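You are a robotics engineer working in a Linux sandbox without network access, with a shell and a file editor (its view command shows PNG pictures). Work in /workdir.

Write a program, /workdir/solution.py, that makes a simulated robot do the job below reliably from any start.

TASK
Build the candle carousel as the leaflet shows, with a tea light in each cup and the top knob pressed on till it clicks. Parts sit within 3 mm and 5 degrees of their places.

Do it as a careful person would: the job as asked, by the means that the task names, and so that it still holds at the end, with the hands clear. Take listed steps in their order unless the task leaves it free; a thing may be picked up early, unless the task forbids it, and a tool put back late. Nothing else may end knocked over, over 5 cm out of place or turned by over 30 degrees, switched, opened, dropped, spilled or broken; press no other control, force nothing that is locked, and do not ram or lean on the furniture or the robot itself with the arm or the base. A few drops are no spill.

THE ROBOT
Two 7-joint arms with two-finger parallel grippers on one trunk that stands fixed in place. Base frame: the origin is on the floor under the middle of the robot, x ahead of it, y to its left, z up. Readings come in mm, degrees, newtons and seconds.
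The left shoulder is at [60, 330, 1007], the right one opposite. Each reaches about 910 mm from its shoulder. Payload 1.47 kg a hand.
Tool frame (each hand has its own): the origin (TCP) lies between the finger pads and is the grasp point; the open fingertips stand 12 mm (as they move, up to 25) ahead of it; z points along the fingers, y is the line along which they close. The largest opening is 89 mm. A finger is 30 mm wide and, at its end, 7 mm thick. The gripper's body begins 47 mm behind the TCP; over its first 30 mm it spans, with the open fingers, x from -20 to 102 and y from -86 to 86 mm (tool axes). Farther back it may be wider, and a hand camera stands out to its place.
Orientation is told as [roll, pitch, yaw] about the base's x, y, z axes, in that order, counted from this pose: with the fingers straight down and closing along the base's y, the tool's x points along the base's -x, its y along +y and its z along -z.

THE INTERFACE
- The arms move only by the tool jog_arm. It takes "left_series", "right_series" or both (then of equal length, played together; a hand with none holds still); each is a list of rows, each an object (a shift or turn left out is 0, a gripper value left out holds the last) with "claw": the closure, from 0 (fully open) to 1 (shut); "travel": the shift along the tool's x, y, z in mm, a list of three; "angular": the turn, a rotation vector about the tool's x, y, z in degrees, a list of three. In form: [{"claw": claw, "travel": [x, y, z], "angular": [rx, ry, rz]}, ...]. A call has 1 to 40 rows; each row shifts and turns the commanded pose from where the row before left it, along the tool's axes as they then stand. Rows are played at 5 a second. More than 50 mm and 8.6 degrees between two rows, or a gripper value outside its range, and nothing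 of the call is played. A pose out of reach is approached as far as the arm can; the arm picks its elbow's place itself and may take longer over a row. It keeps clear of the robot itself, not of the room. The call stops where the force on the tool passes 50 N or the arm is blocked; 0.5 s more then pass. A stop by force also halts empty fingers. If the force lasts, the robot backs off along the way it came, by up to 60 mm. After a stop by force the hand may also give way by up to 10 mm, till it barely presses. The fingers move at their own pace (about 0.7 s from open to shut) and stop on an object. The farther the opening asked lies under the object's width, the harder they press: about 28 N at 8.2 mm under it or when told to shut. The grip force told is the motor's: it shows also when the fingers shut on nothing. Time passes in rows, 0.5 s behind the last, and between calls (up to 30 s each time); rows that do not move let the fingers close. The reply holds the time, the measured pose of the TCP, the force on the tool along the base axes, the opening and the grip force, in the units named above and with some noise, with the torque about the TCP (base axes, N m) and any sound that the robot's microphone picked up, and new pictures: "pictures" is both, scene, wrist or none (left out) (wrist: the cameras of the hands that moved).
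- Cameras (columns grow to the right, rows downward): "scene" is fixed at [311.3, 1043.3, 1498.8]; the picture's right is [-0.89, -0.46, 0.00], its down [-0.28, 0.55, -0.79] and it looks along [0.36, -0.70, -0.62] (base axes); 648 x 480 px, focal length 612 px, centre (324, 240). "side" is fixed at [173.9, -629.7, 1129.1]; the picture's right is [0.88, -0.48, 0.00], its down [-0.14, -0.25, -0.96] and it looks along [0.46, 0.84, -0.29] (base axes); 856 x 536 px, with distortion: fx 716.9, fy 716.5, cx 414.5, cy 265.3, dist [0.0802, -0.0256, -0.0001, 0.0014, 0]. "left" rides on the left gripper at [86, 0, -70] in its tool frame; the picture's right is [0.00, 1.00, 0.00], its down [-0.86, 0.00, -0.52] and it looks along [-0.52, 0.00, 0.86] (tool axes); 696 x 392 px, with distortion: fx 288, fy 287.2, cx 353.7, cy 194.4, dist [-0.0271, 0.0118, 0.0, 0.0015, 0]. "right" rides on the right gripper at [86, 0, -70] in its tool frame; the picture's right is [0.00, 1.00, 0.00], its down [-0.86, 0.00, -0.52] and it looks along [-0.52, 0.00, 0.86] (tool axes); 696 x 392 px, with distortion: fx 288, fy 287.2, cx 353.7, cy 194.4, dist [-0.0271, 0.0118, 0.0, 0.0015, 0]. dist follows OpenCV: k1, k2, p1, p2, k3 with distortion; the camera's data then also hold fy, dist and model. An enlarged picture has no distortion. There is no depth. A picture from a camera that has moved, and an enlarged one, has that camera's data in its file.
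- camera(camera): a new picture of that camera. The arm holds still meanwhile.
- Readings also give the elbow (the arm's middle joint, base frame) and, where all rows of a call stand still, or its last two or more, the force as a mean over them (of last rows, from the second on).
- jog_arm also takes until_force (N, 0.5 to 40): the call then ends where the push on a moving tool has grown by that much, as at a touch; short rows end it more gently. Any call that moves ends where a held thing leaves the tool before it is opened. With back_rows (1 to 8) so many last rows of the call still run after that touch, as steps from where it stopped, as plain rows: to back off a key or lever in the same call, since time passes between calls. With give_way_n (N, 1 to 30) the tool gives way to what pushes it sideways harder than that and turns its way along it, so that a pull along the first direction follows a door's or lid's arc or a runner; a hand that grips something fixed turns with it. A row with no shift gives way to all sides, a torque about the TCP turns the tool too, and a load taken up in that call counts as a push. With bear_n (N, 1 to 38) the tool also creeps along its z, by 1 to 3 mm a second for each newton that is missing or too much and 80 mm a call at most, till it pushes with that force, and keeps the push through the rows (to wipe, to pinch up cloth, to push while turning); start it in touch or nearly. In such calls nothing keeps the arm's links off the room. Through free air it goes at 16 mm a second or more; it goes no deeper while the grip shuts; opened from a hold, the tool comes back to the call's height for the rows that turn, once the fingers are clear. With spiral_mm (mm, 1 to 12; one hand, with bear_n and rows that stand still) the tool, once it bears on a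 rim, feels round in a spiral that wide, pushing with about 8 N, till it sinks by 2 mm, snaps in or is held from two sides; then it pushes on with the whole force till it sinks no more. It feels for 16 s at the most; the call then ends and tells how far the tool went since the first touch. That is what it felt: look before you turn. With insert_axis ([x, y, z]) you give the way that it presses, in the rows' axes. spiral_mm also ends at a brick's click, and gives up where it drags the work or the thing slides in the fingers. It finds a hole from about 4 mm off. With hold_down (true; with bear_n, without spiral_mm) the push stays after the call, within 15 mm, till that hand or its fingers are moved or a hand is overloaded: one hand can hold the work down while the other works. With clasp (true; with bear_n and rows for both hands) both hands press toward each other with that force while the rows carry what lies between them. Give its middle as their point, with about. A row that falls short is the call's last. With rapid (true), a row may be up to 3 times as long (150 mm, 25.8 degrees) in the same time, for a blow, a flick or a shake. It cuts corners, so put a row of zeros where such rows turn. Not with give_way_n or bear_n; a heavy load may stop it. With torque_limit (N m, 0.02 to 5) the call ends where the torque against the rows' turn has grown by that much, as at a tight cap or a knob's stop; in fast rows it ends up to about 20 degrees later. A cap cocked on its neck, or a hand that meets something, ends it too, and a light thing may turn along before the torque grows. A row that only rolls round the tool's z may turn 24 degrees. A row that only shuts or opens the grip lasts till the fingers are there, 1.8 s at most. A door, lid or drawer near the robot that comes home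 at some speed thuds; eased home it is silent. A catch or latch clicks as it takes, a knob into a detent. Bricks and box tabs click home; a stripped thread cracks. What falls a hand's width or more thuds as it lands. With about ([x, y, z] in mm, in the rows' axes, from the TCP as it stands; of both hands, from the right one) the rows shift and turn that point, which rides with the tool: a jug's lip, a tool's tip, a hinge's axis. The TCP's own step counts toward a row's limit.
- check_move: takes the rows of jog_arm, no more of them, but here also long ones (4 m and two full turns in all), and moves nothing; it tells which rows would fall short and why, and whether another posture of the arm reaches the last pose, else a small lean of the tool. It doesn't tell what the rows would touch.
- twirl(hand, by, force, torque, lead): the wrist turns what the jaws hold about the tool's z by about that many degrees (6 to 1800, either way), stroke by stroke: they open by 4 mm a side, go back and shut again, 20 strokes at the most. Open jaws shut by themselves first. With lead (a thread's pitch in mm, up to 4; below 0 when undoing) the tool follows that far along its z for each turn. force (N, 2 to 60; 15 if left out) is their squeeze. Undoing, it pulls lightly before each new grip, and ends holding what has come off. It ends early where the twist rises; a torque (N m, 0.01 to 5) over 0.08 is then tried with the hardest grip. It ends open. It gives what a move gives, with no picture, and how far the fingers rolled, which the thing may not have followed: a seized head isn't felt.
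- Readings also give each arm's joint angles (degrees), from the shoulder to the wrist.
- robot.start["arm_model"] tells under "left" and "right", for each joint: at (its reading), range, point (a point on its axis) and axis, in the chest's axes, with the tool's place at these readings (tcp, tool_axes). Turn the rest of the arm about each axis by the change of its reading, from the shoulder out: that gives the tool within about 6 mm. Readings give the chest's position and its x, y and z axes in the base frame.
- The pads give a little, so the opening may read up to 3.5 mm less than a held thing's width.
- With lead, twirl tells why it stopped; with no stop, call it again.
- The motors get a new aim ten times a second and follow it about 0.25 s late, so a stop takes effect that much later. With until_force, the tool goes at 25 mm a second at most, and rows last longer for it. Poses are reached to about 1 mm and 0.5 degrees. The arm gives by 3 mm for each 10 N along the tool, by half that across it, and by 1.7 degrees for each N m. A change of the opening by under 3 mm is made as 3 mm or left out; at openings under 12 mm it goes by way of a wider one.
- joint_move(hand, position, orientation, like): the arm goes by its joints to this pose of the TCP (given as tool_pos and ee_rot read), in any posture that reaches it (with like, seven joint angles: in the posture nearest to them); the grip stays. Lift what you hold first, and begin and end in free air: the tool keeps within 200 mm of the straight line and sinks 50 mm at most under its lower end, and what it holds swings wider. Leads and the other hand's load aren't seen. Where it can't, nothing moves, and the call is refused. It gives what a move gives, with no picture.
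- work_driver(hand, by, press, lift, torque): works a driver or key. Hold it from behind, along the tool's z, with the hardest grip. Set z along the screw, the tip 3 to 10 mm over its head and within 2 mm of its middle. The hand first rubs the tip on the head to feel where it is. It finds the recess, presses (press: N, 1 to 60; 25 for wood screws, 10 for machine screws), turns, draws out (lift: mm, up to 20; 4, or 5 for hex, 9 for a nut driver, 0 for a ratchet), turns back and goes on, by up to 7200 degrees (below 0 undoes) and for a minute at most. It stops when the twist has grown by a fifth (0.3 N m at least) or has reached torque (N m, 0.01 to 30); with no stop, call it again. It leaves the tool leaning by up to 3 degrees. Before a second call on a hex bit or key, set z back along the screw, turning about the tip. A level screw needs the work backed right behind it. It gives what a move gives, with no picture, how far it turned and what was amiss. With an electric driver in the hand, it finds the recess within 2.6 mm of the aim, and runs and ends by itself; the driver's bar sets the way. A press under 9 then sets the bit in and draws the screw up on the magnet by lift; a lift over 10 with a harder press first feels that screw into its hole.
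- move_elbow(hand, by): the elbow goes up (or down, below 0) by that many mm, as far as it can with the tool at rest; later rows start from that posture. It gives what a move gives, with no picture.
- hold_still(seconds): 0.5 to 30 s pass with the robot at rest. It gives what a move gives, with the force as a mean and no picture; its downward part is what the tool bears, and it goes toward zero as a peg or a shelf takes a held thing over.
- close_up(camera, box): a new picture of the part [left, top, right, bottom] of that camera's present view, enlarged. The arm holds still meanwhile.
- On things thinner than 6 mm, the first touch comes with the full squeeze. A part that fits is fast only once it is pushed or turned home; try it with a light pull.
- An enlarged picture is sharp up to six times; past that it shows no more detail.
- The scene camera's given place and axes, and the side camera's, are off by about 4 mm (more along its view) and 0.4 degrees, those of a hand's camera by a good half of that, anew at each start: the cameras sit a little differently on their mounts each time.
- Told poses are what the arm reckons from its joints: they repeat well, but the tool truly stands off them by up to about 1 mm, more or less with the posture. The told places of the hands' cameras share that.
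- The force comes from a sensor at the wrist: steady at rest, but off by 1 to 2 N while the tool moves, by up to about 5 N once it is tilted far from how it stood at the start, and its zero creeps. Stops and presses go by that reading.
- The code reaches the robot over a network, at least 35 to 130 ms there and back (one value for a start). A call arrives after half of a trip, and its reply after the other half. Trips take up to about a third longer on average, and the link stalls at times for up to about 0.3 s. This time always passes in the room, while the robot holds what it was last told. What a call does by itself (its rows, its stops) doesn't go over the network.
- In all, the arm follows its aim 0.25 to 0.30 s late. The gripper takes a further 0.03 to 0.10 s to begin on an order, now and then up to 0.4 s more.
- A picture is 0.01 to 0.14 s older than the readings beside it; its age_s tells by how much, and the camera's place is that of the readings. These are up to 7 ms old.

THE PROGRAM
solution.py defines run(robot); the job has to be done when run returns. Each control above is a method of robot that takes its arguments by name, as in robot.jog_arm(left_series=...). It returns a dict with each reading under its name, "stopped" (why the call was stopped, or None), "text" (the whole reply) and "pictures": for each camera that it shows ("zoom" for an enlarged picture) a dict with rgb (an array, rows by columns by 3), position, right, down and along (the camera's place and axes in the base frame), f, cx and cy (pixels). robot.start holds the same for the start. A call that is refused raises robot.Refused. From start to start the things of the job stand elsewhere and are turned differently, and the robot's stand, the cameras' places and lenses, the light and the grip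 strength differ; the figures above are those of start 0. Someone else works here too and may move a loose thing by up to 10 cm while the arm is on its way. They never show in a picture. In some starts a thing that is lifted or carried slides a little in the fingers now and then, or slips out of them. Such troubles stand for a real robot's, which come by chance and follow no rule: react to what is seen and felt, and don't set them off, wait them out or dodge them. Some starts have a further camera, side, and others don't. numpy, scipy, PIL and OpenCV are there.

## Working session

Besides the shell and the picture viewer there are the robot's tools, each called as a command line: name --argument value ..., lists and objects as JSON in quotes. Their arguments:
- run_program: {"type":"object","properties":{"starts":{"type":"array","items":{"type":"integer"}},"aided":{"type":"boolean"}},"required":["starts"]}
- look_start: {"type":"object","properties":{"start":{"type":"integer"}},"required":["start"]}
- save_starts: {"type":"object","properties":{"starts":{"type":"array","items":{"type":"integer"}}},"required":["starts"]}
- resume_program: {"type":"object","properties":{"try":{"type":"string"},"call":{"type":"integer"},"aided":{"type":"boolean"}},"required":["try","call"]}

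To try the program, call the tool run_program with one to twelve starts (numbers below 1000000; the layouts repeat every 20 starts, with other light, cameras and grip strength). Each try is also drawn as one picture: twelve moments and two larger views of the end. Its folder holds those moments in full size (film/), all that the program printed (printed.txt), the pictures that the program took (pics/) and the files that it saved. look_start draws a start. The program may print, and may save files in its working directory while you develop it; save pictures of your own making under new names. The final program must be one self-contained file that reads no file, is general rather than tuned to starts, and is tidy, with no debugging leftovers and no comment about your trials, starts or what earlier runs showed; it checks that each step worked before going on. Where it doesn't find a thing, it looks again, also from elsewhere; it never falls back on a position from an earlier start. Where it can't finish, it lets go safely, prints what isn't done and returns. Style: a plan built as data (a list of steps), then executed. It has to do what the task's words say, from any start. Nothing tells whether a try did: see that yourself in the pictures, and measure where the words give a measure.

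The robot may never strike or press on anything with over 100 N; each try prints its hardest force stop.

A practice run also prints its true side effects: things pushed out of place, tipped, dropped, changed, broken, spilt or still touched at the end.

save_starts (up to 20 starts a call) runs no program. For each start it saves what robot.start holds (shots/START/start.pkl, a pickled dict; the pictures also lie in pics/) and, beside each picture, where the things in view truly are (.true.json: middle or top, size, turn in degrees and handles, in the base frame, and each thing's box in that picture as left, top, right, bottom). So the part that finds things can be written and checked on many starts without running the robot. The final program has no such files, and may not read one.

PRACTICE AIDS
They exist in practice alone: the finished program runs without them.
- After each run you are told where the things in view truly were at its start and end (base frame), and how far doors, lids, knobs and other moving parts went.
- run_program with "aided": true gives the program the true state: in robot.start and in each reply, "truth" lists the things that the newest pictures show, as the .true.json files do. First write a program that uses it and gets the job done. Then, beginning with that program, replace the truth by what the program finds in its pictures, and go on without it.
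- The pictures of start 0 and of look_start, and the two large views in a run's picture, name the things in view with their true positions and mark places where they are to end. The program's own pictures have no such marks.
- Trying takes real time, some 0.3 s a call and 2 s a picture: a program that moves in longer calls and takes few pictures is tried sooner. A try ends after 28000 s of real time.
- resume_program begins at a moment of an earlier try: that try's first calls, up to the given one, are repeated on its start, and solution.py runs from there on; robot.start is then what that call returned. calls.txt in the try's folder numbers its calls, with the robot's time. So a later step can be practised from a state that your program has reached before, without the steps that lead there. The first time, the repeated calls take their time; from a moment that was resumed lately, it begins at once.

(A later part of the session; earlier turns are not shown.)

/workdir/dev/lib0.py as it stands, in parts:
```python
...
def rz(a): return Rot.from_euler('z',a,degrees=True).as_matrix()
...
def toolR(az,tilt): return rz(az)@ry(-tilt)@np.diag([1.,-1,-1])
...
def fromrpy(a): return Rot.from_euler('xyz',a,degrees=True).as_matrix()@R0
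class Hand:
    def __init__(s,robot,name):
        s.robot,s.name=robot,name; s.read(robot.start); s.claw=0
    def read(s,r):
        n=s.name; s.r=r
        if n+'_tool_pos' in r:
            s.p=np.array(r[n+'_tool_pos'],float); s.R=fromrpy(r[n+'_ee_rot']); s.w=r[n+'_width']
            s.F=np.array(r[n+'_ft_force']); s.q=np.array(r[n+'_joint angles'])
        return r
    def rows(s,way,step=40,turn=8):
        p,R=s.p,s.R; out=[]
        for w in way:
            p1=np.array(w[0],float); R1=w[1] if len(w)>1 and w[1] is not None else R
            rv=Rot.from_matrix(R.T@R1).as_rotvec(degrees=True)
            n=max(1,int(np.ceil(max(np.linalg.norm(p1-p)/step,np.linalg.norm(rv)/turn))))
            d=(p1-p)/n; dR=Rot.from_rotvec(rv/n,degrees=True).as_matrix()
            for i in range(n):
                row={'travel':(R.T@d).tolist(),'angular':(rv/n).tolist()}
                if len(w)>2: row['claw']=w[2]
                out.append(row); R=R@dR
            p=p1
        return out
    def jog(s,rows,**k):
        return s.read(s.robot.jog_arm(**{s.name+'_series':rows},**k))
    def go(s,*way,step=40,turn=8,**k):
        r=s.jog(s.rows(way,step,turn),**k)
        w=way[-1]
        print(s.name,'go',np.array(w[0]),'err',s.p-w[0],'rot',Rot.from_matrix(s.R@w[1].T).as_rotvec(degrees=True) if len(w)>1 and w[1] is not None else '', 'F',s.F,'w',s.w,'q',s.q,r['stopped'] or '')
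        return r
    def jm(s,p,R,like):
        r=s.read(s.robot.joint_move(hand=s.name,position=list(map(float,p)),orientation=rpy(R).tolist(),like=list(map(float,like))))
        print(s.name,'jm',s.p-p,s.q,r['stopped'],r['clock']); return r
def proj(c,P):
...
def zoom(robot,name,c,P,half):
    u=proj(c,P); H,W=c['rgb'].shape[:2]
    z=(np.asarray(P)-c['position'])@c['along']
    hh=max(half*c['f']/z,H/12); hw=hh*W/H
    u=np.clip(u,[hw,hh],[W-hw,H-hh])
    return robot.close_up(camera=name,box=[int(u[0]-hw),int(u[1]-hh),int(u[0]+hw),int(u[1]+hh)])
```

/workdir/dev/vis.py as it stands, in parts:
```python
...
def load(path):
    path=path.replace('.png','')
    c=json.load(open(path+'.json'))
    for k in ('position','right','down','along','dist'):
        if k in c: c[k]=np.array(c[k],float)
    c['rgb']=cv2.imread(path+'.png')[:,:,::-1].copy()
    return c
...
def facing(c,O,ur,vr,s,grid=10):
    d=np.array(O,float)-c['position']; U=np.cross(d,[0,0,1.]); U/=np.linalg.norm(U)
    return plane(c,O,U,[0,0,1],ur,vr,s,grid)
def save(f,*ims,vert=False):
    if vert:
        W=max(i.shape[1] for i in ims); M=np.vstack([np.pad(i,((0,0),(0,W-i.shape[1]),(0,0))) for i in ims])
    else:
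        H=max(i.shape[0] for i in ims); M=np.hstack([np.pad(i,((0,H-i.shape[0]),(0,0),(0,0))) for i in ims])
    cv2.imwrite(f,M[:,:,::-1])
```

```bash
cd /workdir; R=$(ls -d runs/* | tail -1); cat $R/printed.txt | cut -c1-170; ls $R/pics/*zoom.png
```

```text
right go [ 350 -250  800] err [-1.   0.  -0.7] rot  F [-0.1 -0.2  0. ] w 88.8 q [  15.3  -12.8    0.2  162.9    0.1   29.9 -164.6] 
left jm [ 0.2 -0.7  0. ] [14.7 10.9  5.6 98.1 -0.9 71.1 -5.8] None 5.9
hold [0.  0.3 0.2]
hold [0.  0.3 0.2]
hold [0.  0.3 0.2]
44.7 [0.  0.3 0.2]
left go [ 560.  150. 1000.] err [-0.3 -0.1 -0.1] rot [ 0.22 -0.22 -0.1 ] F [ 0.1 -0.5  0.2] w 44.7 q [20.7 10.7 -0.8 98.4 -0.2 70.8 83.6] 
zero [-0.3 -0.1  0.1] 14.2
zero [-0.3 -0.1  0. ] 15.0
zero [-0.3 -0.1  0. ] 15.8
0 88.8 0.0 [-0.3 -0.1  0. ] 17.0
0.3 62.8 0.1 [-0.3 -0.1  0. ] 18.1
0.5 44.7 0.1 [-0.3 -0.1  0. ] 19.2
0.7 26.9 0.1 [-0.3 -0.1  0. ] 20.2
0.85 13.7 0.0 [-0.3 -0.1  0. ] 21.2
0.9 9.7 0.2 [-0.3 -0.1  0. ] 22.3
1 0.0 22.7 [-0.3 -0.1  0. ] 23.3
left go [ 590.  150. 1000.] err [0.4 0.1 0.3] rot [-0.   0.1  0. ] F [ 0.1 -0.4 -0.1] w 0.0 q [ 18.6   3.3   2.3 113.8 -10.1  44.6  26.9] 
left go [ 560.  150. 1000.] err [-0.2  0.4 -0.5] rot [-0.   0.1  0.1] F [ 0.4 -0.5 -0.5] w 0.0 q [ 19.2  -2.    2.9 120.  -10.6  43.9  28.7] 
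left go [ 560.5  150.  1000. ] err [-0.3 -0.9  0.4] rot [-0.   0.2  0.1] F [ 0.2  0.  -0.2] w 0.0 q [ 19.2  -1.8   3.  119.7 -10.5  44.2  28.7] 
left go [ 561.  150. 1000.] err [-0.1  0.9  0.3] rot [-0.09 -0.3   0.07] F [ 0.1 -0.5 -0.3] w 0.0 q [ 19.1  -2.1   2.8 120.2 -10.6  43.4  28.6] 
left go [ 561.5  150.  1000. ] err [ 0.5 -0.9 -0.3] rot [-0.09 -0.1   0.07] F [-0.2 -0.6 -0.6] w 0.0 q [ 19.2  -1.7   2.9 119.8 -10.6  43.6  28.7] 
left go [ 561.  150. 1000.] err [-0.2  0.7 -0.3] rot [-0.09 -0.2   0.07] F [-0.1 -0.4 -0.4] w 0.0 q [ 19.1  -2.    2.9 120.1 -10.6  43.5  28.6] 
left go [ 560.5  150.  1000. ] err [ 0.   0.2 -0.1] rot [ 0.1   0.5  -0.37] F [-0.2 -0.6 -0.3] w 0.0 q [ 19.1  -1.7   2.9 119.4 -10.1  44.5  27.7] 
left go [ 560.  150. 1000.] err [ 0.2 -1.1  0.6] rot [-0.  -0.1 -0. ] F [-0.1 -0.9 -0.5] w 0.0 q [ 19.2  -1.9   3.  119.9 -10.6  43.8  28.7] 
left go [ 560.   150.5 1000. ] err [-0.2  1.4 -0.2] rot [-0.09 -0.1   0.07] F [ 0.1 -0.6 -0.1] w 0.0 q [ 19.1  -2.2   2.8 120.4 -10.5  43.5  28.5] 
left go [ 560.  151. 1000.] err [ 0.2 -0.1 -0.4] rot [-0.09 -0.1   0.07] F [ 0.1 -0.6 -0.5] w 0.0 q [ 19.1  -2.1   2.9 120.2 -10.5  43.6  28.6] 
left go [ 560.  150. 1000.] err [-0.4 -0.7 -0.1] rot [0.38 0.1  0.04] F [ 0.  -0.6 -0.4] w 0.0 q [ 19.2  -1.8   3.1 119.7 -11.   44.3  29. ] 
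left go [560. 150. 990.] err [0.  0.3 0.5] rot [-0.09 -0.1   0.07] F [ 0.2 -0.4 -0.4] w 0.0 q [ 19.1  -1.6   2.9 121.2 -10.9  42.1  29.1] 
left go [560. 150. 980.] err [0.  0.1 0. ] rot [-0.09 -0.1   0.07] F [ 0.  -0.6 -0.4] w 0.0 q [ 19.   -0.9   3.  122.2 -11.3  40.6  29.5] 
left go [ 560.  150. 1000.] err [-0.1 -0.6 -0.2] rot [0.09 0.3  0.03] F [ 0.  -0.5 -0.5] w 0.0 q [ 19.1  -1.8   3.1 119.7 -10.5  44.3  28.6] 
open loop
[0.3, 0, 0] [0.9 0.  0.1]
[0.3, 0, 0] [0.9 0.  0. ]
[0.3, 0, 0] [0.9 0.  0. ]
[0.3, 0, 0] [ 2.2 -0.7  0.3]
[-0.3, 0, 0] [ 0.9 -0.2  0.4]
[-0.3, 0, 0] [ 0.9 -0.2  0.3]
[-0.3, 0, 0] [ 0.9 -0.2  0.3]
[-0.3, 0, 0] [ 0.9 -0.2  0.3]
[0, 0.3, 0] [ 0.9 -0.2  0.3]
[0, 0.3, 0] [ 0.9 -0.2  0.3]
[0, 0.3, 0] [0.4 1.1 0.2]
[0, 0.3, 0] [0.5 0.9 0.2]
[0, 0, 0] [0.5 0.9 0.2]
[0, 0, 0] [0.4 0.9 0.2]
[  0.1   1.6 -20.6]
[ 0.4  0.3 -0.1]
[  0.1   1.1 -40.4]
[0.5 0.7 0. ]
clock: 55.4
left_tool_pos: [560.5, 150.7, 1000.0]
left_ee_rot: [-0.1, 19.7, -180.0]
left_ft_force: [-0.1, -0.3, -0.2]
left_mean force: [-0.09, -0.27, -0.21]
left_moment: [0.04, -0.01, 0.02]
left_width: 0.0
left_gripper_force: 22.8
left_joint angles: [18.7, -1.8, 3.3, 119.6, -10.4, 44.3, 28.4]
left_elbow: [100.0, 313.2, 1301.1]
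right_tool_pos: [349.3, -249.5, 799.7]
right_ee_rot: [0.0, 0.0, 0.0]
right_ft_force: [0.0, -0.2, 0.1]
right_mean force: [-0.03, -0.19, 0.11]
right_moment: [0.03, -0.01, 0.0]
right_width: 88.8
right_gripper_force: 0.1
right_joint angles: [15.3, -12.8, 0.2, 162.8, 0.1, 30.0, -164.5]
right_elbow: [46.8, -333.0, 1303.9]
left joints allow a turn about the tool's z of: [200.0, -140.0]
chest position: [0.0, 0.1, 1007.1]
chest axes: [[1.0, 0.0, 0.0], [0.0, 1.0, 0.0], [0.0, 0.0, 1.0]]
runs/005_start0/pics/007_zoom.png
runs/005_start0/pics/009_zoom.png
runs/005_start0/pics/015_zoom.png
runs/005_start0/pics/017_zoom.png
runs/005_start0/pics/023_zoom.png
```

```bash
cd /workdir; cat > /tmp/t.py <<'E'
import sys; sys.path.insert(0,'dev')
from vis import *
P='runs/005_start0/pics/'
O=(560,150,1000)
a=facing(load(P+'007_zoom'),O,(-110,130),(-40,270),3)
b=facing(load(P+'015_zoom'),O,(-110,110),(-40,270),3)
d=facing(load(P+'023_zoom'),O,(-70,70),(-40,140),4)
save('/tmp/a.png',a,b,d)
E
python3 /tmp/t.py
```

```text
(no output)
```

View /tmp/a.png

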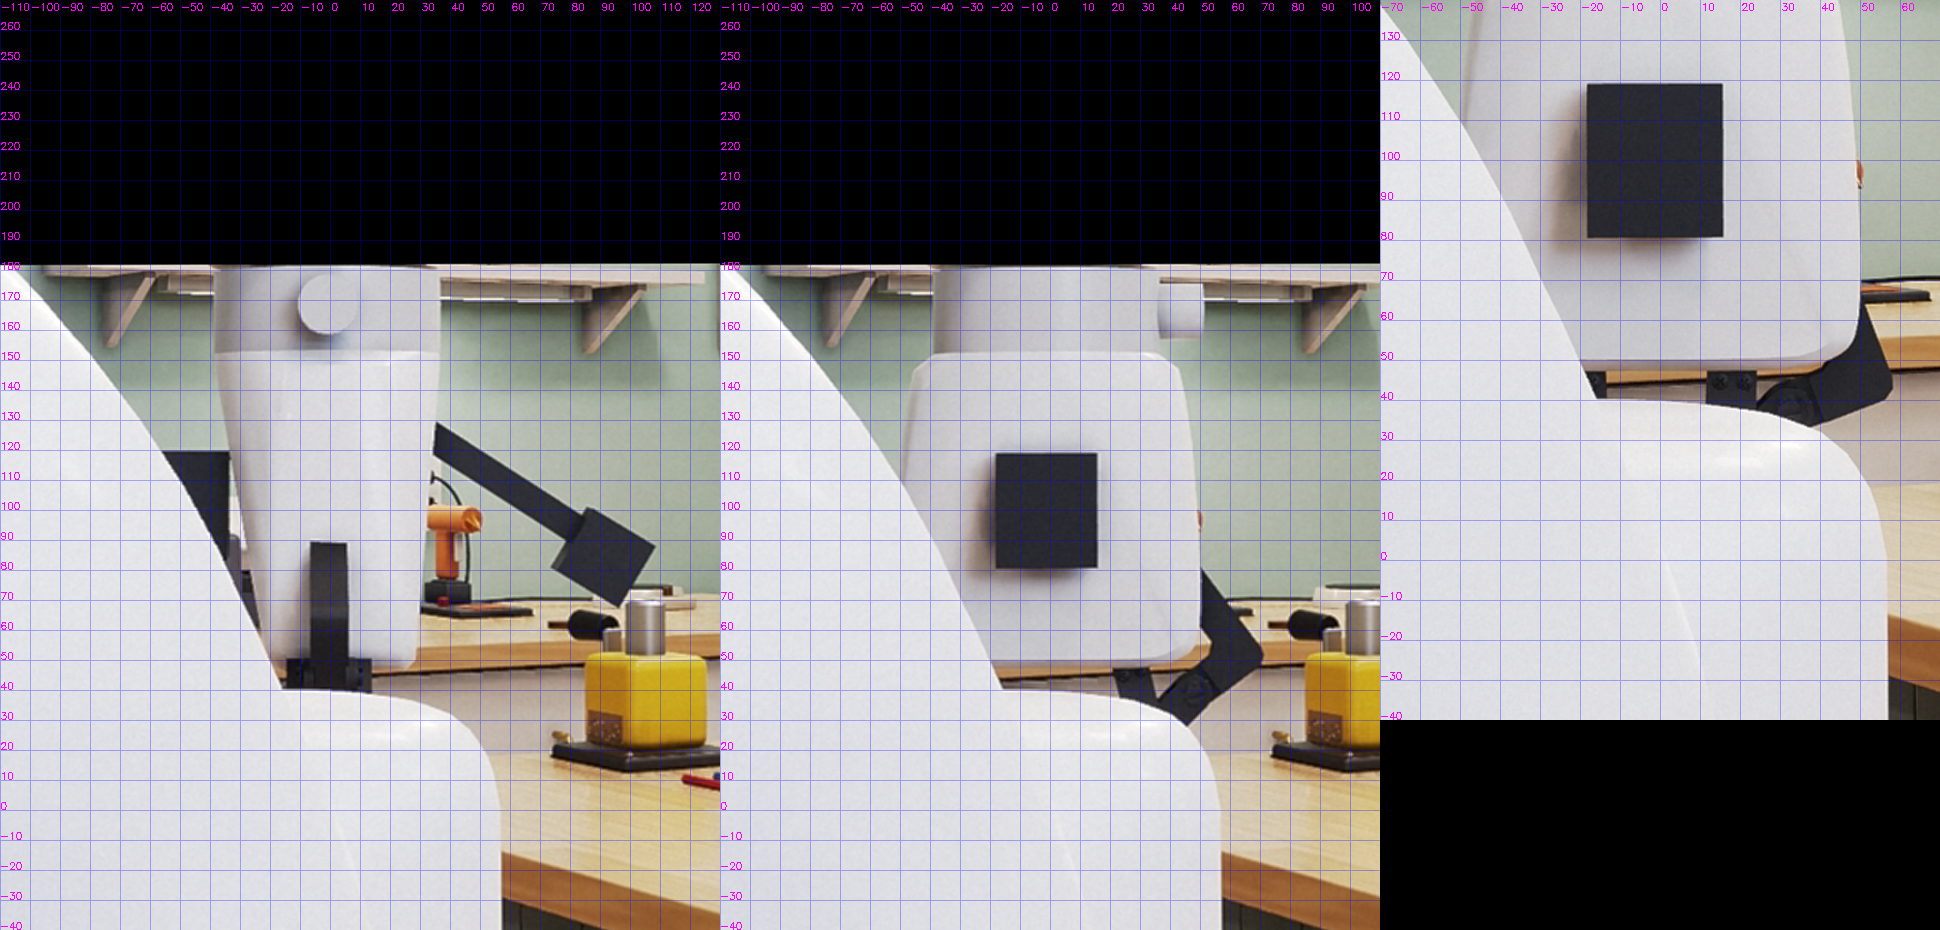

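```bash
cd /workdir; python3 - <<'E'
s=open('dev/lib0.py').read()
s=s.replace("s.read(robot.start); s.claw=0","s.read(robot.start); s.cp,s.cR=s.p,s.R")
s=s.replace("p,R=s.p,s.R; out=[]","p,R=s.cp,s.cR; out=[]")
s=s.replace("""        return s.read(s.robot.jog_arm(**{s.name+'_series':rows},**k))""","""        r=s.read(s.robot.jog_arm(**{s.name+'_series':rows},**k))
        for row in rows:
            s.cp=s.cp+s.cR@np.array(row.get('travel',[0,0,0.])); s.cR=s.cR@Rot.from_rotvec(row.get('angular',[0,0,0.]),degrees=True).as_matrix()
        if r['stopped']: s.cp,s.cR=s.p,s.R
        return r""")
s=s.replace("print(s.name,'jm'","s.cp,s.cR=np.array(p,float),R\n        print(s.name,'jm'")
s=s.replace("""        print(s.name,'go',np.array(w[0]),'err',s.p-w[0],'rot',Rot.from_matrix(s.R@w[1].T).as_rotvec(degrees=True) if len(w)>1 and w[1] is not None else '', 'F',s.F,'w',s.w,'q',s.q,r['stopped'] or '')""",
"""        extra={k:v for k,v in r.items() if not k.startswith(('left','right','chest')) and k not in('text','pictures','stopped','clock','truth')}
        print(r['clock'],'go',np.array(w[0]),'err',s.p-w[0],'F',s.F,'w',s.w,r['stopped'] or '',extra or '')""")
open('dev/lib0.py','w').write(s)
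E
cat dev/lib0.py > solution.py; cat >> solution.py <<'E'
def run(robot):
    L=Hand(robot,'left')
    P=np.array([700,300,960.])
    R=toolR(0,20)
    L.jm(P,R,[0,0,0,120,0,60,0])
    def mv(d,n=1,z=0):
        L.jog([{'travel':(L.cR.T@d/n).tolist()}]*n+[{}]*z)
        print(np.array(d),n,z,'err',L.p-L.cp,'pos',L.p-P,'rot',Rot.from_matrix(L.R@L.cR.T).as_rotvec(degrees=True),L.q[:4])
    for i in range(3): mv([0,0,0])
    for sgn in (1,-1):
        for i in range(10): mv([0,.25*sgn,0])
    for sgn in (1,-1):
        for i in range(8): mv([.25*sgn,0,0])
    for i in range(6): mv([0,0,-2])
    for k in range(3):
        mv([0,0,30]);mv([0,0,-30],1);mv([0,0,0],1,5)
    for k in range(2):
        mv([0,0,30]);mv([0,0,-30],10);mv([0,0,0],1,5)
    for k in range(2):
        mv([0,30,0]);mv([0,-30,0],1);mv([0,0,0],1,5)
    for k in range(2):
        mv([0,5,0]);mv([0,-5,0],5);mv([0,-5,0]);mv([0,5,0],5)
E
```

```text
(no output)
```

run_program --starts '[1]'

```text
start 1: the program ran to its end; ended at 86 s after 75 calls; force stops 0; side effects: none; picture: runs/006_start1/film.png
truly, at the start (base frame, mm): carousel post middle [795.0, 95.0, 823.0], turned -90.0 degrees; wooden tree middle [795.0, 17.0, 760.0], turned -90.0 degrees; wooden tree middle [795.0, -47.0, 760.0], turned -90.0 degrees; candle cup middle [705.0, 100.0, 732.0], turned -90.0 degrees; tea light middle [615.0, 100.0, 734.0], turned -90.0 degrees; candle cup middle [705.0, 25.0, 732.0], turned -90.0 degrees; tea light middle [615.0, 25.0, 734.0], turned -90.0 degrees; candle cup middle [705.0, -50.0, 732.0], turned -90.0 degrees; tea light middle [615.0, -50.0, 734.0], turned -90.0 degrees; candle cup middle [705.0, -125.0, 732.0], turned -90.0 degrees; tea light middle [615.0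, -125.0, 734.0], turned -90.0 degrees; fan hub middle [695.0, 605.0, 745.0], turned -90.0 degrees; fan blade middle [618.0, 395.0, 742.0], turned 0.0 degrees; fan blade middle [618.0, 463.0, 742.0], turned 0.0 degrees; fan blade middle [618.0, 531.0, 742.0], turned 0.0 degrees; fan blade middle [748.0, 395.0, 742.0], turned 0.0 degrees
truly, at the end (base frame, mm): carousel post middle [795.0, 95.0, 823.0], turned -90.0 degrees; wooden tree middle [795.0, 17.0, 760.0], turned -90.0 degrees; wooden tree middle [795.0, -47.0, 760.0], turned -90.0 degrees; candle cup middle [705.0, 100.0, 732.0], turned -90.0 degrees; tea light middle [615.0, 100.0, 734.0], turned -90.0 degrees; candle cup middle [705.0, 25.0, 732.0], turned -90.0 degrees; tea light middle [615.0, 25.0, 734.0], turned -90.0 degrees; candle cup middle [705.0, -50.0, 732.0], turned -90.0 degrees; tea light middle [615.0, -50.0, 734.0], turned -90.0 degrees; candle cup middle [705.0, -125.0, 732.0], turned -90.0 degrees; tea light middle [615.0, -125.0, 734.0], turned -90.0 degrees; fan hub middle [695.0, 605.0, 745.0], turned -90.0 degrees; fan blade middle [618.0, 395.0, 742.0], turned 0.0 degrees; fan blade middle [618.0, 463.0, 742.0], turned 0.0 degrees; fan blade middle [618.0, 531.0, 742.0], turned 0.0 degrees; fan blade middle [748.0, 395.0, 742.0], turned 0.0 degrees
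  0.1  -0.17] [  4.3  20.4  -1.6 100.5]
[ 0  0 30] 1 0 err [-0.6  0.1 -1. ] pos [-0.6  0.1 17. ] rot [-0.19  0.2  -0.17] [ 4.3 18.8 -1.6 97.8]
[  0   0 -30] 1 0 err [-0.1  0.3 -0.4] pos [ -0.1   0.3 -12.4] rot [-0.19  0.2  -0.17] [  4.3  20.5  -1.6 100.4]
[0 0 0] 1 5 err [-0.1  0.2 -0.2] pos [ -0.1   0.2 -12.2] rot [-0.19  0.1  -0.17] [  4.3  20.4  -1.6 100.4]
[ 0  0 30] 1 0 err [ 0.  -0.2 -1. ] pos [ 0.  -0.2 17. ] rot [-0.19  0.1  -0.17] [ 4.3 18.8 -1.6 97.8]
[  0   0 -30] 10 0 err [0.7 0.  1. ] pos [  0.7   0.  -11. ] rot [-0.19  0.   -0.17] [  4.2  20.5  -1.6 100.2]
[0 0 0] 1 5 err [0.6 0.2 0.5] pos [  0.6   0.2 -11.5] rot [-0.19  0.1  -0.17] [  4.2  20.5  -1.6 100.2]
[ 0  0 30] 1 0 err [ 0.  -0.1  1.1] pos [ 0.  -0.1 19.1] rot [-0.19  0.1  -0.17] [ 4.2 18.7 -1.5 97.6]
[  0   0 -30] 10 0 err [-0.2  0.2  0.7] pos [ -0.2   0.2 -11.3] rot [-0.19  0.1  -0.17] [  4.2  20.4  -1.5 100.4]
[0 0 0] 1 5 err [0.  0.2 1.2] pos [  0.    0.2 -10.8] rot [-0.19  0.1  -0.17] [  4.2  20.4  -1.5 100.3]
[ 0 30  0] 1 0 err [ 0.5 -0.8  0.9] pos [  0.5  29.2 -11.1] rot [-0.09  0.1   0.07] [  1.7  20.3  -1.8 100.4]
[  0 -30   0] 1 0 err [0.6 0.6 1. ] pos [  0.6   0.6 -11. ] rot [-0.   0.1  0.2] [  4.5  20.5  -1.8 100.1]
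[0 0 0] 1 5 err [ 0.2 -0.1  0.8] pos [  0.2  -0.1 -11.2] rot [-0.09  0.1   0.07] [  4.4  20.4  -1.6 100.3]
[ 0 30  0] 1 0 err [0.  0.4 0.6] pos [  0.   30.4 -11.4] rot [-0.09  0.1   0.07] [  1.5  20.2  -1.8 100.5]
[  0 -30   0] 1 0 err [0.1 1.4 0.4] pos [  0.1   1.4 -11.6] rot [-0.09  0.1   0.07] [  4.2  20.4  -1.6 100.3]
[0 0 0] 1 5 err [0.6 0.4 0.5] pos [  0.6   0.4 -11.5] rot [-0.09  0.1   0.07] [  4.3  20.5  -1.6 100.2]
[0 5 0] 1 0 err [ 0.  -0.2  0.5] pos [  0.    4.8 -11.5] rot [-0.09  0.1   0.07] [  3.9  20.4  -1.6 100.4]
[ 0 -5  0] 5 0 err [0.9 0.1 0.5] pos [  0.9   0.1 -11.5] rot [-0.09  0.1   0.07] [  4.3  20.6  -1.6 100.2]
[ 0 -5  0] 1 0 err [0.  0.2 0. ] pos [  0.   -4.8 -12. ] rot [-0.   0.1  0.1] [  4.8  20.5  -1.6 100.2]
[0 5 0] 5 0 err [ 0.8 -0.3  0.6] pos [  0.8  -0.3 -11.4] rot [-0.09  0.1   0.07] [  4.3  20.6  -1.6 100.2]
[0 5 0] 1 0 err [0.6 0.7 0.5] pos [  0.6   5.7 -11.5] rot [-0.09  0.1   0.07] [  3.8  20.5  -1.6 100.3]
[ 0 -5  0] 5 0 err [0.  0.4 0.1] pos [  0.    0.4 -11.9] rot [-0.09  0.1   0.07] [  4.3  20.5  -1.6 100.3]
[ 0 -5  0] 1 0 err [ 1.  -0.3  0.4] pos [  1.   -5.3 -11.6] rot [-0.09  0.1   0.07] [  4.8  20.6  -1.6 100. ]
[0 5 0] 5 0 err [ 0.2 -0.1  0.4] pos [  0.2  -0.1 -11.6] rot [-0.09  0.1   0.07] [  4.3  20.4  -1.6 100.3]
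```

```bash
cd /workdir; R=$(ls -d runs/* | tail -1); cat $R/printed.txt | cut -c1-170 | sed 's/  */ /g' | head -48
```

```text
left jm [ 0.2 -0.3 -0.1] [ 4.4 19.7 -1.7 99.3 -0.3 41. 2.9] None 4.0
[0 0 0] 1 0 err [0.1 0. 0.2] pos [0.1 0. 0.2] rot [-0.19 0.1 -0.17] [ 4.4 19.7 -1.7 99.4]
[0 0 0] 1 0 err [0.1 0. 0.1] pos [0.1 0. 0.1] rot [-0.19 0.1 -0.17] [ 4.4 19.7 -1.7 99.4]
[0 0 0] 1 0 err [0.1 0. 0.1] pos [0.1 0. 0.1] rot [-0.19 0.1 -0.17] [ 4.4 19.7 -1.7 99.4]
[0. 0.25 0. ] 1 0 err [ 0.1 -0.25 0.1 ] pos [0.1 0. 0.1] rot [-0.19 0.1 -0.17] [ 4.4 19.7 -1.7 99.4]
[0. 0.25 0. ] 1 0 err [ 0.1 -0.5 0.1] pos [0.1 0. 0.1] rot [-0.19 0.1 -0.17] [ 4.4 19.7 -1.7 99.4]
[0. 0.25 0. ] 1 0 err [ 0.1 -0.75 0.1 ] pos [0.1 0. 0.1] rot [-0.19 0.1 -0.17] [ 4.4 19.7 -1.7 99.4]
[0. 0.25 0. ] 1 0 err [-0.4 -0.1 0.4] pos [-0.4 0.9 0.4] rot [-0.19 0.1 -0.17] [ 4.3 19.6 -1.7 99.5]
[0. 0.25 0. ] 1 0 err [-0.4 -0.45 0.4 ] pos [-0.4 0.8 0.4] rot [-0.19 0.1 -0.17] [ 4.3 19.6 -1.7 99.5]
[0. 0.25 0. ] 1 0 err [-0.4 -0.7 0.4] pos [-0.4 0.8 0.4] rot [-0.19 0.1 -0.17] [ 4.3 19.6 -1.7 99.5]
[0. 0.25 0. ] 1 0 err [-0.4 -0.95 0.4 ] pos [-0.4 0.8 0.4] rot [-0.19 0.1 -0.17] [ 4.3 19.6 -1.7 99.5]
[0. 0.25 0. ] 1 0 err [-0.4 -1.2 0.4] pos [-0.4 0.8 0.4] rot [-0.19 0.1 -0.17] [ 4.3 19.6 -1.7 99.5]
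[0. 0.25 0. ] 1 0 err [0.2 0.35 0.1 ] pos [0.2 2.6 0.1] rot [-0.19 0.1 -0.17] [ 4.2 19.7 -1.7 99.3]
[0. 0.25 0. ] 1 0 err [0.2 0. 0.2] pos [0.2 2.5 0.2] rot [-0.19 0.1 -0.17] [ 4.2 19.7 -1.7 99.3]
[ 0. -0.25 0. ] 1 0 err [0.2 0.25 0.2 ] pos [0.2 2.5 0.2] rot [-0.19 0.1 -0.17] [ 4.2 19.7 -1.7 99.3]
[ 0. -0.25 0. ] 1 0 err [0.2 0.5 0.2] pos [0.2 2.5 0.2] rot [-0.19 0.1 -0.17] [ 4.2 19.7 -1.7 99.3]
[ 0. -0.25 0. ] 1 0 err [ 0.7 -0.45 0.2 ] pos [0.7 1.3 0.2] rot [-0.19 0.1 -0.17] [ 4.3 19.8 -1.7 99.2]
[ 0. -0.25 0. ] 1 0 err [ 0.7 -0.1 0.3] pos [0.7 1.4 0.3] rot [-0.19 0.1 -0.17] [ 4.3 19.8 -1.7 99.2]
[ 0. -0.25 0. ] 1 0 err [0.7 0.15 0.3 ] pos [0.7 1.4 0.3] rot [-0.19 0.1 -0.17] [ 4.3 19.8 -1.7 99.2]
[ 0. -0.25 0. ] 1 0 err [-0.4 0. 0.4] pos [-0.4 1. 0.4] rot [-0.19 0.1 -0.17] [ 4.3 19.6 -1.7 99.5]
[ 0. -0.25 0. ] 1 0 err [-0.4 0.25 0.3 ] pos [-0.4 1. 0.3] rot [-0.19 0.1 -0.17] [ 4.3 19.6 -1.7 99.5]
[ 0. -0.25 0. ] 1 0 err [-0.4 0.6 0.3] pos [-0.4 1.1 0.3] rot [-0.19 0.1 -0.17] [ 4.3 19.6 -1.7 99.5]
[ 0. -0.25 0. ] 1 0 err [-0.1 -0.25 0.2 ] pos [-0.1 0. 0.2] rot [-0.19 0.1 -0.17] [ 4.4 19.7 -1.7 99.3]
[ 0. -0.25 0. ] 1 0 err [-0.1 0. 0.3] pos [-0.1 0. 0.3] rot [-0.19 0.1 -0.17] [ 4.4 19.7 -1.7 99.4]
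[0.25 0. 0. ] 1 0 err [-0.35 0. 0.3 ] pos [-0.1 0. 0.3] rot [-0.19 0.1 -0.17] [ 4.4 19.7 -1.7 99.4]
[0.25 0. 0. ] 1 0 err [-0.6 0. 0.3] pos [-0.1 0. 0.3] rot [-0.19 0.1 -0.17] [ 4.4 19.7 -1.7 99.4]
[0.25 0. 0. ] 1 0 err [0.25 0.4 0.1 ] pos [1. 0.4 0.1] rot [-0.19 0.1 -0.17] [ 4.3 19.9 -1.7 99.1]
[0.25 0. 0. ] 1 0 err [0. 0.4 0.3] pos [1. 0.4 0.3] rot [-0.19 0.1 -0.17] [ 4.3 19.9 -1.7 99.1]
[0.25 0. 0. ] 1 0 err [-0.25 0.4 0.3 ] pos [1. 0.4 0.3] rot [-0.19 0.1 -0.17] [ 4.3 19.9 -1.7 99.1]
[0.25 0. 0. ] 1 0 err [-0.5 0.4 0.3] pos [1. 0.4 0.3] rot [-0.19 0.1 -0.17] [ 4.3 19.9 -1.7 99.1]
[0.25 0. 0. ] 1 0 err [-0.75 0.4 0.3 ] pos [1. 0.4 0.3] rot [-0.19 0.1 -0.17] [ 4.3 19.9 -1.7 99.1]
[0.25 0. 0. ] 1 0 err [ 0.2 -0.3 0.1] pos [ 2.2 -0.3 0.1] rot [-0.19 0.1 -0.17] [ 4.4 20.2 -1.7 98.7]
[-0.25 0. 0. ] 1 0 err [ 0.35 -0.2 0. ] pos [ 2.1 -0.2 0. ] rot [-0.19 0.1 -0.17] [ 4.4 20.1 -1.7 98.8]
[-0.25 0. 0. ] 1 0 err [ 0.6 -0.2 0. ] pos [ 2.1 -0.2 0. ] rot [-0.19 0.1 -0.17] [ 4.4 20.1 -1.7 98.8]
[-0.25 0. 0. ] 1 0 err [-0.35 0.5 0.4 ] pos [0.9 0.5 0.4] rot [-0.19 0.1 -0.17] [ 4.3 19.9 -1.7 99.2]
[-0.25 0. 0. ] 1 0 err [-0.1 0.4 0.2] pos [0.9 0.4 0.2] rot [-0.19 0.1 -0.17] [ 4.3 19.9 -1.7 99.2]
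[-0.25 0. 0. ] 1 0 err [0.15 0.4 0.2 ] pos [0.9 0.4 0.2] rot [-0.19 0.1 -0.17] [ 4.3 19.9 -1.7 99.2]
[-0.25 0. 0. ] 1 0 err [0.4 0.4 0.2] pos [0.9 0.4 0.2] rot [-0.19 0.1 -0.17] [ 4.3 19.9 -1.7 99.2]
[-0.25 0. 0. ] 1 0 err [-0.45 0. 0.3 ] pos [-0.2 0. 0.3] rot [-0.19 0.1 -0.17] [ 4.4 19.7 -1.7 99.4]
[-0.25 0. 0. ] 1 0 err [-0.2 0. 0.1] pos [-0.2 0. 0.1] rot [-0.19 0.1 -0.17] [ 4.4 19.7 -1.7 99.4]
[ 0 0 -2] 1 0 err [-0.1 -0.1 -0.3] pos [-0.1 -0.1 -2.3] rot [-0.19 0.1 -0.17] [ 4.4 19.9 -1.7 99.5]
[ 0 0 -2] 1 0 err [-0.1 0. -0.6] pos [-0.1 0. -4.6] rot [-0.19 0.1 -0.17] [ 4.4 20. -1.7 99.8]
[ 0 0 -2] 1 0 err [ 0. -0.1 -0.4] pos [ 0. -0.1 -6.4] rot [-0.19 0.1 -0.17] [ 4.4 20.1 -1.7 99.9]
[ 0 0 -2] 1 0 err [ 0.2 0. -0.6] pos [ 0.2 0. -8.6] rot [-0.19 0.1 -0.17] [ 4.4 20.3 -1.7 100. ]
[ 0 0 -2] 1 0 err [ 0.1 -0.1 0.3] pos [ 0.1 -0.1 -9.7] rot [-0.19 0.1 -0.17] [ 4.4 20.3 -1.7 100.2]
[ 0 0 -2] 1 0 err [ 0.2 -0.4 0.2] pos [ 0.2 -0.4 -11.8] rot [-0.19 0.1 -0.17] [ 4.4 20.5 -1.7 100.3]
[ 0 0 30] 1 0 err [-0.8 -0.2 -1.3] pos [-0.8 -0.2 16.7] rot [-0.19 0.2 -0.17] [ 4.4 18.8 -1.7 97.9]
[ 0 0 -30] 1 0 err [0.4 0.2 1.3] pos [ 0.4 0.2 -10.7] rot [-0.19 0.1 -0.17] [ 4.3 20.4 -1.7 100.2]
```

```bash
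cd /workdir; cat >> dev/lib0.py <<'E'
def tip(w): return 12-42.04+np.sqrt(55**2-(w/2-8.9)**2)
def claw(w): return float(np.clip(1-w/89.5,0,1))
def lowgrasp(axis_xy,zlow,az,tilt,w,xc):
    "TCP for the pad's lowest point at zlow and the axis through pad point xc on the tip edge"
    R=toolR(az,tilt); t=np.radians(tilt)
    drop=12*abs(np.sin(t))+(tip(w)-4)*np.cos(t)+4
    g=R@np.array([xc,0,tip(w)-4])
    return np.array([axis_xy[0]-g[0],axis_xy[1]-g[1],zlow+drop]),R
Z=np.array([0,0,1.])
def pick(L,robot,p,R,w,up=60,lift=35,look=None):
    L.go((p+up*Z,R,claw(min(89,w+22))),pictures='wrist')
    L.go((p,R),step=15)
    L.go((p,R,claw(w-9)))
    L.go((p+14*Z,R),step=4)
    L.go((p+lift*Z,R),step=20,pictures='wrist')
def place(L,robot,p,R,w,depth,force=8,gap=8):
    L.go((p+(depth+3)*Z,R),step=12,pictures='wrist')
    L.go((p-3*Z,R),step=1.5,until_force=force)
    print('   height over goal',L.p[2]-p[2])
def release(L,w,up=60,gap=10):
    L.go((L.cp,L.cR,claw(min(89,w+gap))))
    L.go((L.cp+up*Z,L.cR),step=15,pictures='wrist')
def moved(p,R,src,dst,daz):
    Q=rz(daz); return np.array(dst)+Q@(p-src),Q@R
E
cat dev/lib0.py > solution.py; cat >> solution.py <<'E'
def run(robot):
    L=Hand(robot,'left');Rr=Hand(robot,'right')
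    side=robot.start['pictures']['side']
    Rr.jm((400,-650,1050),fromrpy([0,0,-45]),Rr.q)
    L.jm((600,200,1010),toolR(0,30),[0,0,0,120,0,30,0])
    B=np.array([725,250,742.])
    # post
    src=np.array([795,95,740.]); R=toolR(-18,30); p=src+120*Z-R@[4,0,15]
    back=R@[0,0,-70.]
    L.go((p+back+20*Z,R,claw(45)),pictures='wrist')
    L.go((p+back,R),(p,R),step=15,pictures='wrist')
    L.go((p,R,1.0))
    L.go((p+14*Z,R),step=4)
    L.go((p+45*Z,R),step=20,pictures='wrist')
    zoom(robot,'side',side,src+50*Z,30)
    zoom(robot,'side',side,src+190*Z,70)
    q,Q=moved(p,R,src,B,12)
    L.go((q+40*Z,Q),pictures='wrist')
    zoom(robot,'left',L.r['pictures']['left'],B+40*Z,45)
    place(L,robot,q,Q,16,12)
    L.go((L.cp,Q,claw(45)))
    L.go((L.cp+Q@[0,0,-80.],Q),step=15,pictures='wrist')
    # trees
    for src,dst,az in (((795,17,739),(725,324,742),-30),((795,-47,739),(725,176,742),20)):
        src=np.array(src,float)
        p,R=lowgrasp(src,741.5,-25,32,26,-6)
        L.go(((600,L.cp[1],L.cp[2]),None),((600,p[1]+60,860),R),(p+70*Z,R))
        pick(L,robot,p,R,26,70)
        zoom(robot,'side',side,src+50*Z,45)
        zoom(robot,'left',L.r['pictures']['left'],src+50*Z,30)
        q,Q=moved(p,R,src,dst,az+25)
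        h=p[2]+45
        L.go((p+80*Z,R),((600,p[1],h+30),R),((600,q[1],h),Q),(q+35*Z,Q),pictures='wrist')
        place(L,robot,q,Q,26,12)
        release(L,26,70)
        zoom(robot,'side',side,B+60*Z,120)
E
```

```text
(no output)
```

```bash
cd /workdir; cat > dev/coll.py <<'E'
import numpy as np
exec(open('dev/lib0.py').read())
def box(x,y,z,s):
    g=[np.linspace(a,b,max(2,int(np.ceil((b-a)/s))+1)) for a,b in (x,y,z)]
    P=np.stack(np.meshgrid(*g,indexing='ij'),-1)
    m=np.ones(P.shape[:3],bool); m[1:-1,1:-1,1:-1]=False
    return P[m]
def handpts(w):
    t=tip(w); h=w/2
    side=np.vstack([box((-15,15),(h,h+7),(t-40,t-1),4),box((-8,8),(h+7,h+12),(t-40,t-6),5),box((-15,15),(h,h+30),(t-66,t-40),6),box((-7,7),(h+20,min(h+51,86)),(t-95,t-58),6)])
    P=[side,side*[1,-1,1],box((-62,-30),(-17,17),(-122,-80),7),box((74,109),(-14,14),(-102,-66),7)]
    P.append(np.linspace((35,0,-123),(82,0,-95),8)+[0,6,0]);P.append(np.linspace((35,0,-123),(82,0,-95),8)-[0,6,0])
    a=np.linspace(0,2*np.pi,36,endpoint=False)
    for z in np.arange(-47,-260,-8.):
        ax=np.interp(-z,[47,150,185,200],[27,38,38,46]); ay=np.interp(-z,[47,150,175,185,200],[50,50,52,40,46]); n=np.interp(-z,[47,150],[.45,.9])
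        P.append(np.c_[ax*np.sign(np.cos(a))*abs(np.cos(a))**n,ay*np.sign(np.sin(a))*abs(np.sin(a))**n,np.full(36,z)])
    P.append(box((-25,25),(-46,46),(-48,-47),8))
    return np.vstack(P)
def clear(p,R,w,obs):
    P=handpts(w)@R.T+p; best=[]
    for (x,y,r,z0,z1) in obs:
        a=np.hypot(P[:,0]-x,P[:,1]-y)-r; b=np.maximum(P[:,2]-z1,z0-P[:,2])
        d=np.where((a<0)&(b<0),np.maximum(a,b),np.hypot(np.maximum(a,0),np.maximum(b,0)))
        best.append(d.min())
    return min(best)
def reach(p,R):
    S=np.array([60,330,1007.]); z=R[:,2]; F=p-247*z
    d=S-F; side=d-(d@z)*z
    return 657-np.linalg.norm(F+76*side/np.linalg.norm(side)-S)
post=[(725,250,9,742,890),(725,250,11,885,897),(725,250,2,897,921),(725,250,15,742,751)]
def tree(x,y,z=742): return [(x,y,13,z,z+20),(x,y,10.5,z,z+33),(x,y,7,z,z+45),(x,y,3,z,z+55)]
if __name__=='__main__':
    def table(name,xy,zl,w,obs,tilts,azs=range(-150,151,15)):
        print(name); print('    ',' '.join('%7d'%a for a in azs))
        for t in tilts:
            out=[]
            for az in azs:
                p,R=lowgrasp(xy,zl,az,t,w,-6 if t>5 else 0)
                c=min(clear(p+h*Z,R,w+10,obs) for h in (0,20,40,60)); r=min(reach(p+h*Z,R) for h in (0,60))
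                out.append('%3d/%3d'%(c,r) if c>0 and r>0 else '   .   ')
            print('%4d'%t,' '.join(out))
    T=tree(725,176)+tree(725,324)
    azs=range(-120,121,15)
    table('tree+',(725,324),744,26,post,[32],azs);table('tree-',(725,176),744,26,post,[32],azs)
    for xy in ((770,295),(770,205)): table(xy,xy,744,43,post+T,[0,5,10,15,20,30],azs)
    for xy in ((680,295),(680,205)): table(xy,xy,744,43,post+T,[0,10,20,30],azs)
E
python3 dev/coll.py
```

```text
tree+
        -120    -105     -90     -75     -60     -45     -30     -15       0      15      30      45      60      75      90     105     120
  32    .      9/ 17  11/ 53   9/ 89  15/123  27/151  29/172  22/184   9/188    .       .       .       .       .       .       .       .   
tree-
        -120    -105     -90     -75     -60     -45     -30     -15       0      15      30      45      60      75      90     105     120
  32    .       .       .       .       .       .       .       .      9/168  22/156  29/136  27/109  15/ 76   9/ 39  11/  3    .       .   
(770, 295)
        -120    -105     -90     -75     -60     -45     -30     -15       0      15      30      45      60      75      90     105     120
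   0    .       .      5/ 18   2/ 18    .       .       .      2/ 18   8/ 18   3/ 18    .       .       .       .      5/ 18   2/ 18    .   
   5    .       .      3/ 19   6/ 25    .       .       .       .       .      0/ 40    .       .       .      0/ 23    .       .       .   
  10    .       .      6/ 19   6/ 30    .       .       .       .       .       .       .       .       .       .       .       .       .   
  15    .       .      2/ 19   9/ 36    .       .       .       .       .       .       .       .       .       .       .       .       .   
  20    .       .       .      8/ 41   1/ 62    .       .       .       .       .       .       .       .       .       .       .       .   
  30    .       .       .      0/ 49   1/ 79    .       .       .       .       .       .       .       .       .       .       .       .   
(770, 205)
        -120    -105     -90     -75     -60     -45     -30     -15       0      15      30      45      60      75      90     105     120
   0    .      2/  8   5/  8    .       .       .       .      3/  8   8/  8   2/  8    .       .       .      2/  8   5/  8    .       .   
   5    .       .       .      0/ 18    .       .       .      0/ 31    .       .       .       .       .      6/ 10   3/  4    .       .   
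  10    .       .       .       .       .       .       .       .       .       .       .       .       .      6/ 11   6/  0    .       .   
  15    .       .       .       .       .       .       .       .       .       .       .       .       .      9/ 11    .       .       .   
  20    .       .       .       .       .       .       .       .       .       .       .       .      1/ 34   8/ 12    .       .       .   
  30    .       .       .       .       .       .       .       .       .       .       .       .      1/ 44   0/ 10    .       .       .   
(680, 295)
        -120    -105     -90     -75     -60     -45     -30     -15       0      15      30      45      60      75      90     105     120
   0    .      2/107   5/107    .       .       .       .      8/107   8/107   2/107    .       .       .      2/107   5/107    .       .   
  10    .      6/ 98   6/109    .       .       .       .      3/147  11/148   6/146    .       .       .       .       .       .       .   
  20   1/ 63   8/ 85    .       .       .       .       .      3/190  11/191  10/187   1/177    .       .       .       .       .       .   
  30   1/ 38   0/ 70    .       .       .       .       .      5/223  13/225  13/219   8/205    .       .       .       .       .       .   
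(680, 205)
        -120    -105     -90     -75     -60     -45     -30     -15       0      15      30      45      60      75      90     105     120
   0    .       .      5/ 96   2/ 96    .       .       .      2/ 96   8/ 96   8/ 96    .       .       .       .      5/ 96   2/ 96    .   
  10    .       .       .       .       .       .       .      6/137  11/136   3/132    .       .       .       .      6/ 87   6/ 76    .   
  20    .       .       .       .       .       .      1/175  10/180  11/178   3/171    .       .       .       .       .      8/ 52   1/ 34
  30    .       .       .       .       .       .      8/208  13/214  13/211   5/201    .       .       .       .       .      0/ 28   1/  0
```

```bash
cd /workdir; python3 - <<'E'
s=open('solution.py').read()
s=s.replace("(725,176,742),20)","(725,176,742),30)")
s=s.replace("""    L.jm((600,200,1010),toolR(0,30),[0,0,0,120,0,30,0])
""","""    P=np.array([600,200,900.])
    L.jm(P+[0,0,100],toolR(-27,0),[0,0,0,120,0,60,0])
    for a in (-27,3,18,33):
        L.go((P,toolR(a,0),claw(53)))
        zoom(robot,'side',side,P+[0,0,110],150)
    L.go(((600,200,980),toolR(0,30),0))
""")
open('solution.py','w').write(s)
E
```

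```text
(no output)
```

run_program --starts '[0]'

```text
start 0: the program ran to its end; ended at 73 s after 52 calls; force stops 0; side effects: none; picture: runs/007_start0/film.png
truly, at the start (base frame, mm): carousel post middle [795.0, 95.0, 823.0], turned -90.0 degrees; wooden tree middle [795.0, 17.0, 760.0], turned -90.0 degrees; wooden tree middle [795.0, -47.0, 760.0], turned -90.0 degrees; candle cup middle [705.0, 100.0, 732.0], turned -90.0 degrees; tea light middle [615.0, 100.0, 734.0], turned -90.0 degrees; candle cup middle [705.0, 25.0, 732.0], turned -90.0 degrees; tea light middle [615.0, 25.0, 734.0], turned -90.0 degrees; candle cup middle [705.0, -50.0, 732.0], turned -90.0 degrees; tea light middle [615.0, -50.0, 734.0], turned -90.0 degrees; candle cup middle [705.0, -125.0, 732.0], turned -90.0 degrees; tea light middle [615.0, -125.0, 734.0], turned -90.0 degrees; fan hub middle [695.0, 605.0, 745.0], turned -90.0 degrees; fan blade middle [618.0, 395.0, 742.0], turned 0.0 degrees; fan blade middle [618.0, 463.0, 742.0], turned 0.0 degrees; fan blade middle [618.0, 531.0, 742.0], turned 0.0 degrees; fan blade middle [748.0, 395.0, 742.0], turned 0.0 degrees
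truly, at the end (base frame, mm): carousel post middle [725.0, 251.0, 827.0], turned -78.0 degrees; wooden tree middle [725.0, 324.0, 766.0], turned -94.0 degrees; wooden tree middle [725.0, 176.0, 766.0], turned -35.0 degrees; candle cup middle [705.0, 100.0, 732.0], turned -90.0 degrees; tea light middle [615.0, 100.0, 734.0], turned -90.0 degrees; candle cup middle [705.0, 25.0, 732.0], turned -90.0 degrees; tea light middle [615.0, 25.0, 734.0], turned -90.0 degrees; candle cup middle [705.0, -50.0, 732.0], turned -90.0 degrees; tea light middle [615.0, -50.0, 734.0], turned -90.0 degrees; candle cup middle [705.0, -125.0, 732.0], turned -90.0 degrees; tea light middle [615.0, -125.0, 734.0], turned -90.0 degrees; fan hub middle [695.0, 605.0, 745.0], turned -90.0 degrees; fan blade middle [618.0, 395.0, 742.0], turned 0.0 degrees; fan blade middle [618.0, 463.0, 742.0], turned 0.0 degrees; fan blade middle [618.0, 531.0, 742.0], turned 0.0 degrees; fan blade middle [748.0, 395.0, 742.0], turned 0.0 degrees
39.5 ] err [-0.62 -0.01 -0.1 ] F [ 0.6 -0.9 -0.6] w 44.3  
35.2 go [789.62  19.51 839.5 ] err [-0.42  0.19  0.2 ] F [-0.2 -1.2 -0.3] w 47.7  
37.0 go [789.62  19.51 769.5 ] err [0.18 0.09 0.4 ] F [-0.1 -1.2 -0.4] w 47.7  
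38.2 go [789.62  19.51 769.5 ] err [0.18 0.09 0.6 ] F [ 0.  -1.1  0.3] w 26.0  
39.5 go [789.62  19.51 783.5 ] err [ 0.18 -0.11  0.4 ] F [-0.2 -0.8 -0.4] w 26.0  
40.5 go [789.62  19.51 804.5 ] err [ 0.48 -0.21  0.5 ] F [ 0.2 -1.  -0.6] w 26.0  
45.2 go [719.86 326.97 807.5 ] err [ 0.24 -0.17 -0.  ] F [ 0.  -1.1 -0.4] w 26.0  
46.4 go [719.86 326.97 787.5 ] err [ 0.54  0.03 -0.3 ] F [-0.1 -1.  -0.2] w 26.0  
49.4 go [719.86 326.97 769.5 ] err [0.54 0.13 6.7 ] F [-0.4 -0.9  0.1] w 26.0 stopped in row 12 (left hand): the force on the tool changed by as much as was asked; the commanded pose now lies on the row's line, as far along as the tool got {'stopped in row 12 (left hand)': "the force on the tool changed by as much as was asked; the commanded pose now lies on the row's line, as far along as the tool got"}
   height over goal 3.6956584475788077
50.4 go [720.4 327.1 776.2] err [ 0.  -0.1 -0.1] F [-0.2 -1.2 -0.4] w 35.7  
52.0 go [720.4 327.1 846.2] err [-0.4 -0.4 -0.3] F [-0.1 -0.9 -0.2] w 35.7  
56.2 go [789.62 -44.49 839.5 ] err [-1.12 -0.11 -2.5 ] F [-0.5 -1.  -0.7] w 35.7  
57.2 go [789.62 -44.49 839.5 ] err [-0.92  0.09 -2.2 ] F [-0.4 -0.8 -0.5] w 47.7  
58.9 go [789.62 -44.49 769.5 ] err [-0.02 -0.11 -1.9 ] F [ 0.  -1.2 -0.6] w 47.7  
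60.6 go [789.62 -44.49 769.5 ] err [-0.02 -0.01 -2.  ] F [ 0.  -1.4 -0.4] w 26.0  
62.0 go [789.62 -44.49 783.5 ] err [ 0.18 -0.21 -1.5 ] F [-0.3 -1.3 -0.8] w 26.0  
63.0 go [789.62 -44.49 804.5 ] err [ 0.18 -0.11 -2.3 ] F [-0.1 -1.  -0.4] w 26.0  
67.4 go [719.86 173.03 807.5 ] err [ 0.14  0.27 -1.  ] F [ 0.3 -0.6 -0.8] w 26.0  
68.4 go [719.86 173.03 787.5 ] err [ 0.44  0.27 -0.  ] F [ 0.2 -0.7 -0.2] w 26.0  
70.5 go [719.86 173.03 769.5 ] err [ 0.14  0.37 12.5 ] F [-0.2 -0.8 -0.4] w 26.0 stopped in row 8 (left hand): the force on the tool changed by as much as was asked; the commanded pose now lies on the row's line, as far along as the tool got {'stopped in row 8 (left hand)': "the force on the tool changed by as much as was asked; the commanded pose now lies on the row's line, as far along as the tool got"}
   height over goal 9.495658447578762
71.4 go [720.  173.4 782. ] err [ 0.1 -0.1  0.1] F [ 0.2 -0.7 -0.2] w 35.3  
73.0 go [720.  173.4 852. ] err [ 0.6 -0.3 -0.1] F [ 0.1 -0.8 -1.1] w 35.3
```

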